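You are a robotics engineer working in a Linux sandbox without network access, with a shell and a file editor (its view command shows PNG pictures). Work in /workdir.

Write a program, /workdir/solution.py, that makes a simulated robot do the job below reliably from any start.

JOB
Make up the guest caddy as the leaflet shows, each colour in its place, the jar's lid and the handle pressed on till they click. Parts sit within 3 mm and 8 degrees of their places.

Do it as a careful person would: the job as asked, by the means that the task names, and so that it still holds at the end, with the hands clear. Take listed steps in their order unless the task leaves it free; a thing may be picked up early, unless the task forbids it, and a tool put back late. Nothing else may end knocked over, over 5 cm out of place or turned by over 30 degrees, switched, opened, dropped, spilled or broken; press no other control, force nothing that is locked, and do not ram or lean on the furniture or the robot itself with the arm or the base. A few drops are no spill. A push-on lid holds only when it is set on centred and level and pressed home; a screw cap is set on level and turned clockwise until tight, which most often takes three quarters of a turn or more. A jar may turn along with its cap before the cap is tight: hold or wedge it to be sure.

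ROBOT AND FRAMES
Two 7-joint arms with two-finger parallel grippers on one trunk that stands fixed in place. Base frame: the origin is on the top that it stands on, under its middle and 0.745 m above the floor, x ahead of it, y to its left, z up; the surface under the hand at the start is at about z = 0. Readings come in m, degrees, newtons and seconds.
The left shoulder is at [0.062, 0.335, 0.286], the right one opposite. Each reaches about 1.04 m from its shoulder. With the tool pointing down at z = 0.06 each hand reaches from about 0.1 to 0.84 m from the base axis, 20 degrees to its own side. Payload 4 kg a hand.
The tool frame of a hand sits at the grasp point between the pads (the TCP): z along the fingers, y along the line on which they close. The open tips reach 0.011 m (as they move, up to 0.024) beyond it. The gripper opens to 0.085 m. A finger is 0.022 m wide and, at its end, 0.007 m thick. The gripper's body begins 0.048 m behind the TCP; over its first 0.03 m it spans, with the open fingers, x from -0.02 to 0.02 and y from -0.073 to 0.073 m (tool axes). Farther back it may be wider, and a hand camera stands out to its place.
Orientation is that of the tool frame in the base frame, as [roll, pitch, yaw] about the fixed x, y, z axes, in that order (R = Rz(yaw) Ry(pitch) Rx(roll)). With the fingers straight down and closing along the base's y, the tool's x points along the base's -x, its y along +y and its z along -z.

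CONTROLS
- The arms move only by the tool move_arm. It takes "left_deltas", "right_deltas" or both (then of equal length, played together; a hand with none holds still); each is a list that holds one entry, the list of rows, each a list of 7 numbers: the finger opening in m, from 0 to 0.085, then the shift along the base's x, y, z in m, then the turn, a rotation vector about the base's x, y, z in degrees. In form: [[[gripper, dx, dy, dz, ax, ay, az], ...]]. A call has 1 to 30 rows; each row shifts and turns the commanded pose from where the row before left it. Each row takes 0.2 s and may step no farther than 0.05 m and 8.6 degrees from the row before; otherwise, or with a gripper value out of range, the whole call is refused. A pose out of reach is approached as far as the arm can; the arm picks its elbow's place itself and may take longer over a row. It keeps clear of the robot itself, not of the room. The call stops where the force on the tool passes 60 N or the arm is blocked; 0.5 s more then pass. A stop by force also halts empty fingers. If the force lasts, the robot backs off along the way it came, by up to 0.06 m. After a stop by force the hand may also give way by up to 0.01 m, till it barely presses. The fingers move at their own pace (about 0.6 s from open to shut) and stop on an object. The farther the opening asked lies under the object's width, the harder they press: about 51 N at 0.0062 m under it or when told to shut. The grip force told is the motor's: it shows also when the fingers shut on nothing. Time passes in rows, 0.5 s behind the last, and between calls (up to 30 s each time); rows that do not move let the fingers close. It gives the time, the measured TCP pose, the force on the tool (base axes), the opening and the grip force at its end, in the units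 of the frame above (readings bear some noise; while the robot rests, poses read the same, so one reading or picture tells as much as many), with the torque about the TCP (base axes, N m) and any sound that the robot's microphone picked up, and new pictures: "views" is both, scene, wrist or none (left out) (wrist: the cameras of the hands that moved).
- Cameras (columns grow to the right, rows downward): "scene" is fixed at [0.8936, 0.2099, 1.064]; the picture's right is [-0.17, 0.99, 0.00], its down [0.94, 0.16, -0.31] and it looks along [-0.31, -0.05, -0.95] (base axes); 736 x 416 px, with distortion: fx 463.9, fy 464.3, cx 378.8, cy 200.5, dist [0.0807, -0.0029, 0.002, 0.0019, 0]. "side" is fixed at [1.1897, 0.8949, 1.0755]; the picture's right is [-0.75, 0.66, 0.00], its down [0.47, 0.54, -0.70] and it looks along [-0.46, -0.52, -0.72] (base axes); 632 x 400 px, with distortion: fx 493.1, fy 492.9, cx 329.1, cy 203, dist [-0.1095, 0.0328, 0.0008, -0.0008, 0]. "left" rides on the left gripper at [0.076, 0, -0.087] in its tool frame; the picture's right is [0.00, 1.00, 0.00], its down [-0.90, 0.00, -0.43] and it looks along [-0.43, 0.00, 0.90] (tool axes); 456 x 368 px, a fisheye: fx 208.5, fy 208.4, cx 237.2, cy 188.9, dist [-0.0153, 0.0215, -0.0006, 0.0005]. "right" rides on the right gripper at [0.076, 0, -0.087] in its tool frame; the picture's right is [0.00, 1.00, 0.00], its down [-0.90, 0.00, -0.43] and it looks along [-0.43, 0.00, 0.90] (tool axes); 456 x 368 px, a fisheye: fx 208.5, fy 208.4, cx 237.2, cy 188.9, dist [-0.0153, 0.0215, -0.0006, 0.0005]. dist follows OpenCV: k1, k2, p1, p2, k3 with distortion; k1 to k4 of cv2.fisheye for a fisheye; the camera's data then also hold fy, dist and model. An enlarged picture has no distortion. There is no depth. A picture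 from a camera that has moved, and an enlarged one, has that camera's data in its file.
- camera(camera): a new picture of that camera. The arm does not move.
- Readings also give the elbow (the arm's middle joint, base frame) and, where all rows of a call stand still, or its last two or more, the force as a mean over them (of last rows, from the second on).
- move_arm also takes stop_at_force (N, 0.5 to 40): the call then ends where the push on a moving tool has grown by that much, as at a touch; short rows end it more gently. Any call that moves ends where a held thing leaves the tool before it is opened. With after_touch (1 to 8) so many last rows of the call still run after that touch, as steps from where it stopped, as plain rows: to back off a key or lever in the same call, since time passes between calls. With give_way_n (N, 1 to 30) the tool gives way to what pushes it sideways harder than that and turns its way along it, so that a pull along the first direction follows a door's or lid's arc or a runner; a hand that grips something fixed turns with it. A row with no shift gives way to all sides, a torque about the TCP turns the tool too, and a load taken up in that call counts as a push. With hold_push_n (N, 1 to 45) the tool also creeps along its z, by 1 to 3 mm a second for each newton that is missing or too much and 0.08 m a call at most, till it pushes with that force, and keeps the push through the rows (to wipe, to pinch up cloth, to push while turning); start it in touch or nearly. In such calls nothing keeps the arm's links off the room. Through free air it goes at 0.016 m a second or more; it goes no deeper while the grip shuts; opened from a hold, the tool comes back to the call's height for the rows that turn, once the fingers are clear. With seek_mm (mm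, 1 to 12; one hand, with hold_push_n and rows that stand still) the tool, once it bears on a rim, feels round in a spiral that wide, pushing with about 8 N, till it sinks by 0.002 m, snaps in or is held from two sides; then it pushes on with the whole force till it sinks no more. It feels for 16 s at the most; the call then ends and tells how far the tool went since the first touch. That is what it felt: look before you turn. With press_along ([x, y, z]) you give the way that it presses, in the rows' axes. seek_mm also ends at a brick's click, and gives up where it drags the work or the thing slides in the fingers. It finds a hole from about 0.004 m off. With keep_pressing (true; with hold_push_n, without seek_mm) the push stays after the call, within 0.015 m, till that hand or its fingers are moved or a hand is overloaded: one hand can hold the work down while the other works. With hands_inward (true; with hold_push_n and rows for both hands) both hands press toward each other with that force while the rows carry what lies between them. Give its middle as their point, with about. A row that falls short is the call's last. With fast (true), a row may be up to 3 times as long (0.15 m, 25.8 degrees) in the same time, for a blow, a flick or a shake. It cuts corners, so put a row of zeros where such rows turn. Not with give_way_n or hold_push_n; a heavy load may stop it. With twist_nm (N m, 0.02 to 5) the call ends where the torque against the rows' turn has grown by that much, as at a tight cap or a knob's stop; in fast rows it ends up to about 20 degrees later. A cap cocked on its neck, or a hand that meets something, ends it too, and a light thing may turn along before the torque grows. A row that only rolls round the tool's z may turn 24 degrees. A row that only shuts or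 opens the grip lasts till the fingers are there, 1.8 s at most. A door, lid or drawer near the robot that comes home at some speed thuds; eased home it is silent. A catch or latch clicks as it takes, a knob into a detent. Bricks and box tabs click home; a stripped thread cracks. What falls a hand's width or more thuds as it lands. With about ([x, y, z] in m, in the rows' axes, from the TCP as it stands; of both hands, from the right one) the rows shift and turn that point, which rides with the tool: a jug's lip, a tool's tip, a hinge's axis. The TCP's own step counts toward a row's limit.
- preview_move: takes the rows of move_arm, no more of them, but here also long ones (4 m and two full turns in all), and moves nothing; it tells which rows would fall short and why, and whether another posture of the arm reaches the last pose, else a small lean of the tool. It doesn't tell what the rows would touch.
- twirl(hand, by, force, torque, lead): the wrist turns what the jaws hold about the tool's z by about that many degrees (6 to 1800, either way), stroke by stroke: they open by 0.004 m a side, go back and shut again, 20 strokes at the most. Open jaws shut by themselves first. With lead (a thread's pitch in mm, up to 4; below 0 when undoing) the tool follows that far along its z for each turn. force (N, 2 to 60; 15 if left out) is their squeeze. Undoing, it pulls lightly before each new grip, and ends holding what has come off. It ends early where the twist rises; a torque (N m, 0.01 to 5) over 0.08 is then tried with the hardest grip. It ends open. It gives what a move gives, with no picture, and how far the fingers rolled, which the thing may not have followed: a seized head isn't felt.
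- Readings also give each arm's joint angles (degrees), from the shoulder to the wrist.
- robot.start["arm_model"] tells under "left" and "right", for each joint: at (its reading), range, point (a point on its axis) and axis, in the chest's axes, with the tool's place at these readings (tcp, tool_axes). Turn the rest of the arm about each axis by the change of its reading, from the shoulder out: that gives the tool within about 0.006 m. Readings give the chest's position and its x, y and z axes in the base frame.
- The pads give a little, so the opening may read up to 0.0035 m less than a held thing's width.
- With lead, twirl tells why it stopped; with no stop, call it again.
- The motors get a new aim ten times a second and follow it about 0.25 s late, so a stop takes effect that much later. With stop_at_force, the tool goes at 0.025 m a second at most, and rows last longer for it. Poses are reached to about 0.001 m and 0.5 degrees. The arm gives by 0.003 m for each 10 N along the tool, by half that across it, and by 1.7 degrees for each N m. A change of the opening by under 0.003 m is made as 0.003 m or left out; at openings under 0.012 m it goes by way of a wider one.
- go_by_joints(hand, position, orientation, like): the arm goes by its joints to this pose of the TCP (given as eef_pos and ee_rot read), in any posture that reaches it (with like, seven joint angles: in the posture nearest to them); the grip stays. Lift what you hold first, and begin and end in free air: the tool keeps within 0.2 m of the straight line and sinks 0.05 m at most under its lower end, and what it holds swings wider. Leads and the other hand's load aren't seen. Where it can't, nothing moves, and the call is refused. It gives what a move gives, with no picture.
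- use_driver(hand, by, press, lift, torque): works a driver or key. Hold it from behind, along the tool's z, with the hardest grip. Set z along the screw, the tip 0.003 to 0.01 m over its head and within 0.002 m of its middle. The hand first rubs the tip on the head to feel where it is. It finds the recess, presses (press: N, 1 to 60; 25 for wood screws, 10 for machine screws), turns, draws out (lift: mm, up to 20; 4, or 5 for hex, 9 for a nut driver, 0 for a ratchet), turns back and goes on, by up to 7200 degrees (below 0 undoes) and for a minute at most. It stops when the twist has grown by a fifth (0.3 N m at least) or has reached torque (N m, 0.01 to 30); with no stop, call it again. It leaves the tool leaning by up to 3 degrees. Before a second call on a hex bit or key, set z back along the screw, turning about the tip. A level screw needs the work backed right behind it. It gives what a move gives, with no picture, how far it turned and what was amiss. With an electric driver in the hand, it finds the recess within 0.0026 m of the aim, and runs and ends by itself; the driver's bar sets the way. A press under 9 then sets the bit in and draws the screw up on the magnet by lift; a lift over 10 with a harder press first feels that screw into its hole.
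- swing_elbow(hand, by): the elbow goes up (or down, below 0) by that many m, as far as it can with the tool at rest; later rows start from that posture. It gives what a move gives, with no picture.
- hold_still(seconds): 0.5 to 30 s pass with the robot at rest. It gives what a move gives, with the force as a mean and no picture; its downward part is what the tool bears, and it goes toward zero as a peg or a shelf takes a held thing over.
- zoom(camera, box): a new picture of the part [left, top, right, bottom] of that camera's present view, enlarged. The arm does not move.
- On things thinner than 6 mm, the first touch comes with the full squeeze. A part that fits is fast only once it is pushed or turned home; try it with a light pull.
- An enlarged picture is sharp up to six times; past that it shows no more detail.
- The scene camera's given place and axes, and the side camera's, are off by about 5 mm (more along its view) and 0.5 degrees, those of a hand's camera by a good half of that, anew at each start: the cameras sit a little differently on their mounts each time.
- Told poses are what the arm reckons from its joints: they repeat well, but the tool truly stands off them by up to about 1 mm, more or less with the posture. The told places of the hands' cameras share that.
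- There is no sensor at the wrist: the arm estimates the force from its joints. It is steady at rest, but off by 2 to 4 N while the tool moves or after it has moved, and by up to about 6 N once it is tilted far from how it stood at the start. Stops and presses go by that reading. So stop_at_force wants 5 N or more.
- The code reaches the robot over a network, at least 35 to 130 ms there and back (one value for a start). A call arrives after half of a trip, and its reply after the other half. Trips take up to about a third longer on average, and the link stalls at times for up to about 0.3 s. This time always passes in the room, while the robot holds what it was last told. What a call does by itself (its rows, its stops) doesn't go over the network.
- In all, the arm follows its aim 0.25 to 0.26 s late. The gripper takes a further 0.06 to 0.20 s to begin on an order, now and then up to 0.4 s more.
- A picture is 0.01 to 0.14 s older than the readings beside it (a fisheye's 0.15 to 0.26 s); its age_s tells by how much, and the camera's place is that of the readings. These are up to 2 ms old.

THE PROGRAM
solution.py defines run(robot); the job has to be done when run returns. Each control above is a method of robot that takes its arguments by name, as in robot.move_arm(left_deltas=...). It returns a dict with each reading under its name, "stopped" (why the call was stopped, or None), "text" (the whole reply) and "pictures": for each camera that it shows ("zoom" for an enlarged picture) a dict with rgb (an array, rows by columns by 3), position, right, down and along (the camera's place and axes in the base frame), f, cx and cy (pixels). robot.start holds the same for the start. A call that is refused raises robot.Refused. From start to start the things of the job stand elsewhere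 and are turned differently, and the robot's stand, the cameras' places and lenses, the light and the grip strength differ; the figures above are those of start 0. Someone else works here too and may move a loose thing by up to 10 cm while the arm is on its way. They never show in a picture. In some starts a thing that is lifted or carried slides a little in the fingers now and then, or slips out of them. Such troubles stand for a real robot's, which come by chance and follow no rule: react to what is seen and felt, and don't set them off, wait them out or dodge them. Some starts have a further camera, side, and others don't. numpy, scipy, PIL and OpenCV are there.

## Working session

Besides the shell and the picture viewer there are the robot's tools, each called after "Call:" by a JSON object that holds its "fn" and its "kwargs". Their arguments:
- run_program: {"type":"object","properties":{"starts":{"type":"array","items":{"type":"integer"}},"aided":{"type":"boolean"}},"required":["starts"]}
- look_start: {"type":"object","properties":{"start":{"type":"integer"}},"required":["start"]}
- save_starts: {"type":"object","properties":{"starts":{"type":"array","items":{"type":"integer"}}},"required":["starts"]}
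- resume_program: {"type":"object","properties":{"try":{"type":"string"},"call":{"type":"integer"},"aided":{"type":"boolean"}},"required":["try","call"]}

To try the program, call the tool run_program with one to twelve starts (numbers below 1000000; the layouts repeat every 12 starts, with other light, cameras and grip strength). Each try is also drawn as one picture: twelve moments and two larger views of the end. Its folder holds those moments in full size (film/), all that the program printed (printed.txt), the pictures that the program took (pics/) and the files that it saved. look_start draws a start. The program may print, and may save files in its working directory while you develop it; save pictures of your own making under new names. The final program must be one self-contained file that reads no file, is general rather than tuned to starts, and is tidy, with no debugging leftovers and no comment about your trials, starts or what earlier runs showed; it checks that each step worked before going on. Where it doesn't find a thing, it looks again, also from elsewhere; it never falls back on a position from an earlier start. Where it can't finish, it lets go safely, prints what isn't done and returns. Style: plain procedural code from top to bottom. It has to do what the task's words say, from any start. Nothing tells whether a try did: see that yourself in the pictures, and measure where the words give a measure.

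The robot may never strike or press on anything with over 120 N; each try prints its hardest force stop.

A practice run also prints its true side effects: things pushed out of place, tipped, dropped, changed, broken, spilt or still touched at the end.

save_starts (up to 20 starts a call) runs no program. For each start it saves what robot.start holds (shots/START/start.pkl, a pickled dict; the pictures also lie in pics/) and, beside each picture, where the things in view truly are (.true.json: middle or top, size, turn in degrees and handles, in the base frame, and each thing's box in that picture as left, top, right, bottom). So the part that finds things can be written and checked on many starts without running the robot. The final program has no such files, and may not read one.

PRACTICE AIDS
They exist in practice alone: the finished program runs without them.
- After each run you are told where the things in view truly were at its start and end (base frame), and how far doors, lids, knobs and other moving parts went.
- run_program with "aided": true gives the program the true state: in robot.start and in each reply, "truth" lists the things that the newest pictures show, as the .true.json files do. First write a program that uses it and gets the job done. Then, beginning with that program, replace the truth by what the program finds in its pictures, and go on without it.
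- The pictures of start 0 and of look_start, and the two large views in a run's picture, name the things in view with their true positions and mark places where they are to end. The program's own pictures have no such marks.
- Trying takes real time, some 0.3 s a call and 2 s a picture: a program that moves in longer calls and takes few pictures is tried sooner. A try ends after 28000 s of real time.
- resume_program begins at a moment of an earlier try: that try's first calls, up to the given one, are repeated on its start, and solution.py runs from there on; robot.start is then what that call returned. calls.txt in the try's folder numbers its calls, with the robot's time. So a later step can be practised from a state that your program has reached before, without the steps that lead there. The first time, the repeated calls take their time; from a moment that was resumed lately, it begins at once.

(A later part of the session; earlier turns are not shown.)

```bash
cd /workdir; ls runs/027_start27/pics | head -40 | tr '\n' ' '; cat runs/027_start27/pics/$(ls runs/027_start27/pics | grep zoom.json | sed -n 2p); head -c 1500 runs/027_start27/calls.txt; grep -h trued runs/02[5-7]*/log.txt | cut -c1-90 | awk '{print $3,$4,$5,$6,$7}' | tr '\n' ';'
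```

```text
000_left.json 000_left.png 000_right.json 000_right.png 000_scene.json 000_scene.png 000_side.json 000_side.png 008_scene.json 008_scene.png 009_zoom.json 009_zoom.png 019_zoom.json 019_zoom.png 024_zoom.json 024_zoom.png 029_zoom.json 029_zoom.png 034_zoom.json 034_zoom.png 044_zoom.json 044_zoom.png 049_zoom.json 049_zoom.png 053_zoom.json 053_zoom.png 061_zoom.json 061_zoom.png 069_zoom.json 069_zoom.png 070_zoom.json 070_zoom.png 072_zoom.json 072_zoom.png 073_zoom.json 073_zoom.png 074_zoom.json 074_zoom.png 075_zoom.json 075_zoom.png {"position": [0.4194, 0.1598, 0.2978], "right": [-0.1013, 0.9948, -0.005], "down": [0.8988, 0.0937, 0.4281], "along": [0.4264, 0.0388, -0.9037], "f": 268.9, "cx": 164.3, "cy": 230.6, "age_s": 0.216}1 2.8 s move_arm
2 4.4 s swing_elbow
3 7.0 s move_arm
4 14.3 s move_arm
5 15.3 s swing_elbow
6 15.4 s camera
7 16.2 s zoom
8 21.6 s move_arm
9 23.8 s swing_elbow
10 26.8 s move_arm
11 28.6 s swing_elbow
12 31.7 s move_arm
13 32.7 s move_arm
14 32.9 s zoom
15 37.0 s move_arm
16 39.4 s move_arm
17 40.4 s move_arm
18 40.6 s zoom
19 45.1 s move_arm
20 47.4 s move_arm
21 48.4 s move_arm
22 48.6 s zoom
23 53.0 s move_arm
24 55.5 s move_arm
25 56.5 s move_arm
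26 56.7 s zoom
27 63.8 s move_arm
28 66.9 s move_arm
29 69.9 s move_arm
30 73.8 s move_arm
31 76.6 s move_arm
32 77.7 s move_arm
33 77.8 s zoom
34 81.7 s move_arm
35 84.2 s move_arm
36 85.2 s move_arm
37 85.4 s zoom
38 90.6 s move_arm
39 91.7 s move_arm
40 91.8 s zoom
41 96.2 s move_arm
42 97.8 s swing_elbow
43 100.2 s move_arm
44 101.6 s swing_elbow
45 102.7 s move_arm
46 102.8 s zoom
47 109.0 s move_arm
48 112.5 s move_arm
49 115.7 s move_arm
50 119.0 s move_arm
51 120.7 s swing_elbow
52 120.8 s zoom
53 122.2 s zoom
54 122.3 s zoom
55 122.5 s zoom
56 125.4 s zoom
57 130.8 s zoom
58 134.2 s zoom
59 137.3 s zoom
60 139.0 s zoom
61 141.1 s zoom
62 143.9 s zoom
63 146.4 s zoom
64 147.2 s zoom
65 148.3 s zoom
66 149.2 s zoom
67 150.1 s zoom
68 151.2 s zoom
69 152.4 s zoom
70 154.5 s zoom
71 156.9 s zoom
72 157.9 s zoom
73 159.9 s zoom
74 162.0 s zoom
75 166.8 s move_arm
76 170.7 s move_arm
77 174.1 s move_arm
78 175.4 s swing_elbow
79 176.5 s move_arm
80 176.6 s zoom
81 176.8 s zoom
82 177.0 s zoom
83 177.1 s camera
84 179.4 s zooright [-1.12 1.51 -2.56] [;left [ 2.05 -0.62 0.08];right [1.83 0.79 6.18] [-0.08;left [-0.45 -0.67 -3.12] [;right [-0.53 -1.51 2.17] [;left [-2.55 -1.36 2.52] [-0.05;right [ 1.26 0.34 -6.17];left [ 1.42 -2.62 1.01];right [2. 3.05 4.69] [-0.07;left [-0.38 0.97 -5.03] [;right [-0.47 -0.7 -3.78] [;left [-0.34 -0.84 -3.77] [;right [0.86 0.64 1.35] [-0.06;left [-0.18 -0.46 5.21] [-0.1;right [ 0.04 -0.2 7.4;left [ 1.31 -1.56 2.13];
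```

```bash
cd /workdir && ls src dev runs | head -120 && wc -l src/* && cat src/10_shapes*
```

```text
dev:
C.pkl
__pycache__
a.png
a0.png
a1.png
a11.png
a2.png
a3.png
a4.png
a5.png
a6.png
a7.png
a8.png
a9.png
b.png
base.py
build.py
c.png
col.pkl
colconf.py
colrows.pkl
colstat.py
d.png
dbg.py
e.png
e1.py
ed.py
f.png
fits.py
geo.py
ld.py
m1.py
m2.py
m3.py
m4.py
mk.sh
mont.py
names.py
o1.txt
o2.txt
p1.txt
p2.txt
parts0.pkl
parts1.pkl
parts11.pkl
parts2.pkl
parts3.pkl
parts4.pkl
parts5.pkl
parts6.pkl
parts7.pkl
parts8.pkl
parts9.pkl
poses0.pkl
poses1.pkl
poses11.pkl
poses2.pkl
poses3.pkl
poses4.pkl
poses5.pkl
poses6.pkl
poses7.pkl
poses8.pkl
poses9.pkl
res.sh
rf.py
slips.py
sm.py
sol.py
src_bak1
src_bak2
src_bak3
sv.py
t1.py
t2.py
t3.py
t4.py
t5.py
t6.py
t7.py
t8.py
t_col.py
t_dish.py
t_fit.py
t_jar.py
t_leaf.py
t_plan.py
t_spot.py
t_survey.py
t_tray.py
tri.py
truth.py
w_drop.py
w_fine.py
w_log.py
w_survey.py
x1.pkl

runs:
002_start0
004_start10
005_start10
006_start0
007_start0
008_start0
008_start2
009_start1
009_start11
009_start2
009_start3
009_start4
009_start5
009_start6
009_start7
009_start8
009_start9
010_start0
011_start0
012_start0
  293 src/10_shapes.py
  188 src/20_vision.py
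  370 src/25_find.py
  311 src/30_motion.py
  269 src/40_plan.py
  149 src/45_look.py
  358 src/50_job.py
 1938 total
"""Makes up the guest caddy in the order of its leaflet.

Every part has a small model of its edges. The parts are found by colour, measured by fitting
the model to enlarged pictures, measured again in the hand, and lowered in under force watch.
The tray's frame has its origin on the mat under the tray's middle, x toward the front row,
y along the tray. A part's frame has its origin in the middle of its underside.
"""
from contextlib import suppress
from itertools import accumulate, product
from types import SimpleNamespace

import cv2
import numpy as np
from scipy.ndimage import map_coordinates
from scipy.optimize import least_squares
from scipy.spatial import cKDTree
from scipy.spatial.transform import Rotation

MM = 0.001
DEG = np.pi / 180
UP = np.array([0.0, 0.0, 1.0])
HANDS = ("left", "right")
SHOULDER = {"left": np.array([0.062, 0.335, 0.286]), "right": np.array([0.062, -0.335, 0.286])}
UPPER_ARM, FOREARM, HAND_LENGTH = 0.421, 0.314, 0.307
ARM_REACH = 0.705
OPEN = 0.085
MAT_Z = 0.012
FLOOR = 5.5

state = SimpleNamespace()


class Stuck(Exception):
    """The job cannot go on."""


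# ---------------------------------------------------------------- frames

def frame(x=0.0, y=0.0, z=0.0, yaw=0.0):
    pose = np.eye(4)
    pose[:3, :3] = Rotation.from_euler("z", yaw, degrees=True).as_matrix()
    pose[:3, 3] = x, y, z
    return pose


def twist(six):
    """The pose that shifts by six[:3] and turns by the rotation vector six[3:]."""
    pose = np.eye(4)
    pose[:3, :3] = Rotation.from_rotvec(six[3:]).as_matrix()
    pose[:3, 3] = six[:3]
    return pose


def turned(axis, degrees):
    return twist(np.r_[0, 0, 0, np.eye(3)[axis] * degrees * DEG])


def inverse(pose):
    return np.linalg.inv(pose)


def carry(pose, points):
    return np.asarray(points) @ pose[:3, :3].T + pose[:3, 3]


def raised(pose, height):
    return frame(z=height) @ pose


def backed(pose, distance):
    return pose @ frame(z=-distance)


def yaw_of(pose):
    """Heading of a pose, taken from its y axis, which is level for parts and tools alike."""
    return np.degrees(np.arctan2(-pose[0, 1], pose[1, 1]))


def tilt_of(pose):
    return np.degrees(np.arccos(np.clip(pose[2, 2], -1, 1)))


def turn_between(start, end):
    return Rotation.from_matrix(end[:3, :3] @ start[:3, :3].T).as_rotvec(degrees=True)


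def pointing_down(x, y, z, yaw):
    return frame(x, y, z, yaw) @ turned(1, 180)


# ---------------------------------------------------------------- models, in mm

def block(middle, half, edges=True):
    return ("box" if edges else "mass", np.array(middle) * MM, np.array(half) * MM)


def rod(middle, radius, half, axis=2, ends=False):
    return ("drum" if ends else "rod", np.array(middle) * MM, radius * MM, half * MM, axis)


def line(start, end):
    return ("line", np.array(start) * MM, np.array(end) * MM)


def ring(middle, radius):
    return ("ring", np.array(middle) * MM, radius * MM)


def rectangle(a, b, z):
    return [edge for s in (-1, 1) for edge in (line((s * a, -b, z), (s * a, b, z)),
                                               line((-a, s * b, z), (a, s * b, z)))]


def tray_shape():
    shape = rectangle(73.5, 130.9, 30) + rectangle(64.85, 122.1, 30) + rectangle(64.55, 121.8, 4.8)
    for s in (-1, 1):
        shape += [block((s * 69.1, 0, 15), (4.4, 130.9, 15), False),
                  block((0, s * 126.4, 15), (73.5, 4.5, 15), False),
                  rod((0, s * 138.5, 17), 7.5, 11.5), ring((0, s * 138.5, 30.6), 7.5),
                  ring((0, s * 138.5, 30.6), 6), ring((0, s * 138.5, 28.9), 4.6)]
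        for side in (-3.7, 3.7):
            shape.append(line((side, s * 122, 30), (side, s * 126, 30)))
            shape += [line((s * 64.8, y + side, 30), (s * 68.8, y + side, 30)) for y in (-33.2, 33.2)]
    return shape


def divider_shape(half_length, notches, low, high):
    shape = [block((0, 0, 17), (2.9, half_length, 16.9))]
    for y in [notch + side for notch in notches for side in (-3.7, 3.7)]:
        shape += [line((x, y, low), (x, y, high)) for x in (-2.9, 2.9)]
        shape += [line((-2.9, y, z), (2.9, y, z)) for z in (low, high)]
    return shape


def holder_shape(half_length, hole_y, hole_radius):
    holes = [ring((0, s * hole_y, 43.8 - depth), hole_radius + 1.2 - depth) for s in (-1, 1) for depth in (0, 1.2)]
    return [block((0, 0, 22), (28.6, half_length, 21.8))] + holes


def soap_shape(radius=6.5):
    core = np.array([19.8, 30.8, 10.8]) - radius
    shape = []
    for k in range(3):
        u, v = np.eye(3)[(k + 1) % 3], np.eye(3)[(k + 2) % 3]
        shape.append(block((0, 0, 10.8), core + radius * np.eye(3)[k], False))
        shape += [rod((a * u + b * v) * core + (0, 0, 10.8), radius, core[k], k) for a in (-1, 1) for b in (-1, 1)]
    return shape


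def handle_shape():
    shape = [rod((0, 0, 126), 9, 50, 1, True)]
    for s in (-1, 1):
        shape += [rod((0, s * 138.5, 53), 4, 53), rod((0, s * 85, 125), 4, 35, 1),
                  block((0, s * 130, 116), (4, 10, 10), False)]
    return shape


SHAPES = {
    "tray": tray_shape(),
    "long divider": divider_shape(124.4, (-33.2, 33.2), 17, 33.9),
    "short divider": divider_shape(67.4, (0,), 0.1, 17),
    "bottle block": holder_shape(40.7, 20.75, 14.15),
    "brush block": holder_shape(28.6, 15.35, 5.7),
    "dish": [block((0, 0, 21.9), (28.5, 40.5, 21.6))] + rectangle(23, 34.3, 43.2),
    "bottle": [rod((0, 0, 31.3), 13.5, 31, 2, True), rod((0, 0, 75.3), 11, 8, 2, True),
               rod((0, 0, 65), 10, 3)],
    "brush": [rod((0, 0, 48), 4.9, 48), block((0, 0, 115), (2.1, 4.6, 12.8)),
              block((6.35, 0, 115.8), (4.2, 4.05, 10))],
    "jar": [rod((0, 0, 25.4), 27.85, 25.1, 2, True), rod((0, 0, 54.4), 24.8, 4.05),
            ring((0, 0, 58.45), 24.8), ring((0, 0, 58.45), 22.7)],
    "lid": [rod((0, 0, 6.6), 27.45, 6.5, 2, True), ring((0, 0, 14.9), 26.1)],
    "soap": soap_shape(),
    "carton": [block((0, 0, 35), (27.3, 19.8, 34.75))],
    "handle": handle_shape(),
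}

# What holds a part where it first stands, and stays there.
STANDS = {
    "tray": [block((a * 70, b * 126, 6), (12, 14, 6)) for a in (-1, 1) for b in (-1, 1)],
    "long divider": [block((0, s * 92, 6), (9.5, 7, 6)) for s in (-1, 1)],
    "short divider": [block((0, s * 47, 6), (9.5, 7, 6)) for s in (-1, 1)],
    "brush": [rod((0, 0, 15), 11, 15)],
    "handle": [rod((0, s * 138.5, 13), 10, 13) for s in (-1, 1)],
}


# Points on the slope behind the mat that the leaflet stays behind, in the tray's frame.
LEAFLET = cKDTree([(-0.157 - 0.11 * rise, y, 0.3 * rise - MAT_Z)
                   for rise in np.linspace(0, 1, 60) for y in np.linspace(-0.3, 0.3, 75)])


def tip_of(opening):
    """How far the finger tips reach beyond the TCP: they swing on an arc."""
    return np.sqrt(0.0575 ** 2 - (0.037 - (0.0854 - opening) / 2) ** 2) - 0.033


def gripper_shape(opening):
    """Boxes round the fingers, knuckles, body, camera and wrist, in the tool's frame."""
    pad, tip = opening / MM / 2, tip_of(opening) / MM
    spans = [(-20, 20, -65, 65, -90, -52), (-40, 40, -40, 40, -150, -63),
             (40, 100, -24, 24, -125, -72), (-48, 48, -48, 48, -320, -130)]
    for low, high, depth, x in ((0, 13, 7.5, 11), (13, 24, 11, 11), (24, 38, 17, 14), (38, 62, 32, 20)):
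        inner = pad + (3 if low >= 38 else 0)
        spans += [(-x, x, *sorted((s * inner, s * (pad + depth))), tip - high, tip - low) for s in (-1, 1)]
    spans = np.array(spans, float)
    return [block((s[::2] + s[1::2]) / 2, (s[1::2] - s[::2]) / 2, False) for s in spans]


def extent(piece):
    """Middle and half sizes of the box round a solid piece of a model; None for a mere edge."""
    if piece[0] in ("box", "mass"):
        return piece[1], piece[2]
    if piece[0] in ("rod", "drum"):
        return piece[1], np.where(np.arange(3) == piece[4], piece[3], piece[2])
    return None


CORNERS = np.array([(a, b, c) for a in (-1, 1) for b in (-1, 1) for c in (-1, 1)])


def bounds(shape):
    """Middle and half sizes of the box round a whole model."""
    corners = np.vstack([e[0] + CORNERS * e[1] for e in map(extent, shape) if e])
    return (corners.max(0) + corners.min(0)) / 2, (corners.max(0) - corners.min(0)) / 2


def middle_of(part):
    return carry(part.pose, bounds(SHAPES[part.kind])[0])


def outline(shape, eye, step):
    """Points on the edges and silhouettes of a model as seen from eye, and the edges' directions."""
    points, directions = [], []

    def add_line(start, end):
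        length = np.linalg.norm(end - start)
        count = max(min(6, int(length / (0.9 * MM)) + 1), int(length / step))
        margin = min(0.2, 0.0015 / length)
        points.append(start + np.linspace(margin, 1 - margin, count)[:, None] * (end - start))
        directions.append(np.tile((end - start) / length, (count, 1)))

    def add_ring(middle, radius, k):
        u, v = np.eye(3)[(k + 1) % 3], np.eye(3)[(k + 2) % 3]
        angle = np.linspace(0, 2 * np.pi, max(16, int(2 * np.pi * radius / step)), endpoint=False)[:, None]
        points.append(middle + radius * (np.cos(angle) * u + np.sin(angle) * v))
        directions.append(np.cos(angle) * v - np.sin(angle) * u)

    for kind, first, *rest in shape:
        if kind == "line":
            add_line(first, rest[0])
        elif kind == "ring":
            add_ring(first, rest[0], 2)
        elif kind == "box":
            for k in range(3):
                for corner in CORNERS[CORNERS[:, k] < 0]:
                    add_line(first + corner * rest[0], first + (corner + 2 * np.eye(3)[k]) * rest[0])
        elif kind in ("rod", "drum"):
            radius, half, k = rest
            axis = np.eye(3)[k]
            toward = (eye - first) * (1 - axis)
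            distance = np.linalg.norm(toward)
            for s in (-1, 1):
                if kind == "drum":
                    add_ring(first + s * half * axis, radius, k)
                if distance > radius:
                    near = radius / distance
                    flank = radius * (near * toward + s * np.sqrt(1 - near ** 2) * np.cross(axis, toward)) / distance
                    add_line(first + flank - half * axis, first + flank + half * axis)
    return np.vstack(points), np.vstack(directions)


def hidden_by(shape, pose, eye, points, swell=-0.3 * MM):
    """Which of the points lie behind a model at that pose, as seen from eye."""
    back = inverse(pose)
    eye = carry(back, eye)
    rays = carry(back, points) - eye
    rays[np.abs(rays) < 1e-9] = 1e-9
    hidden = np.zeros(len(rays), bool)
    for piece in shape:
        if not extent(piece):
            continue
        middle, half = extent(piece)
        origin = eye - middle
        a, b = (-half - swell - origin) / rays, (half + swell - origin) / rays
        enter, leave = np.minimum(a, b).max(1), np.maximum(a, b).min(1)
        if piece[0] in ("rod", "drum"):
            flat = np.arange(3) != piece[4]
            square, mixed = (rays[:, flat] ** 2).sum(1), rays[:, flat] @ origin[flat]
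            root = np.sqrt(np.maximum(mixed ** 2 - square * (origin[flat] @ origin[flat] - (piece[2] + swell) ** 2), 0))
            enter, leave = np.maximum(enter, (-mixed - root) / square), np.minimum(leave, (root - mixed) / square)
        hidden |= (enter < leave) & (enter < 1) & (leave > 0)
    return hidden
```

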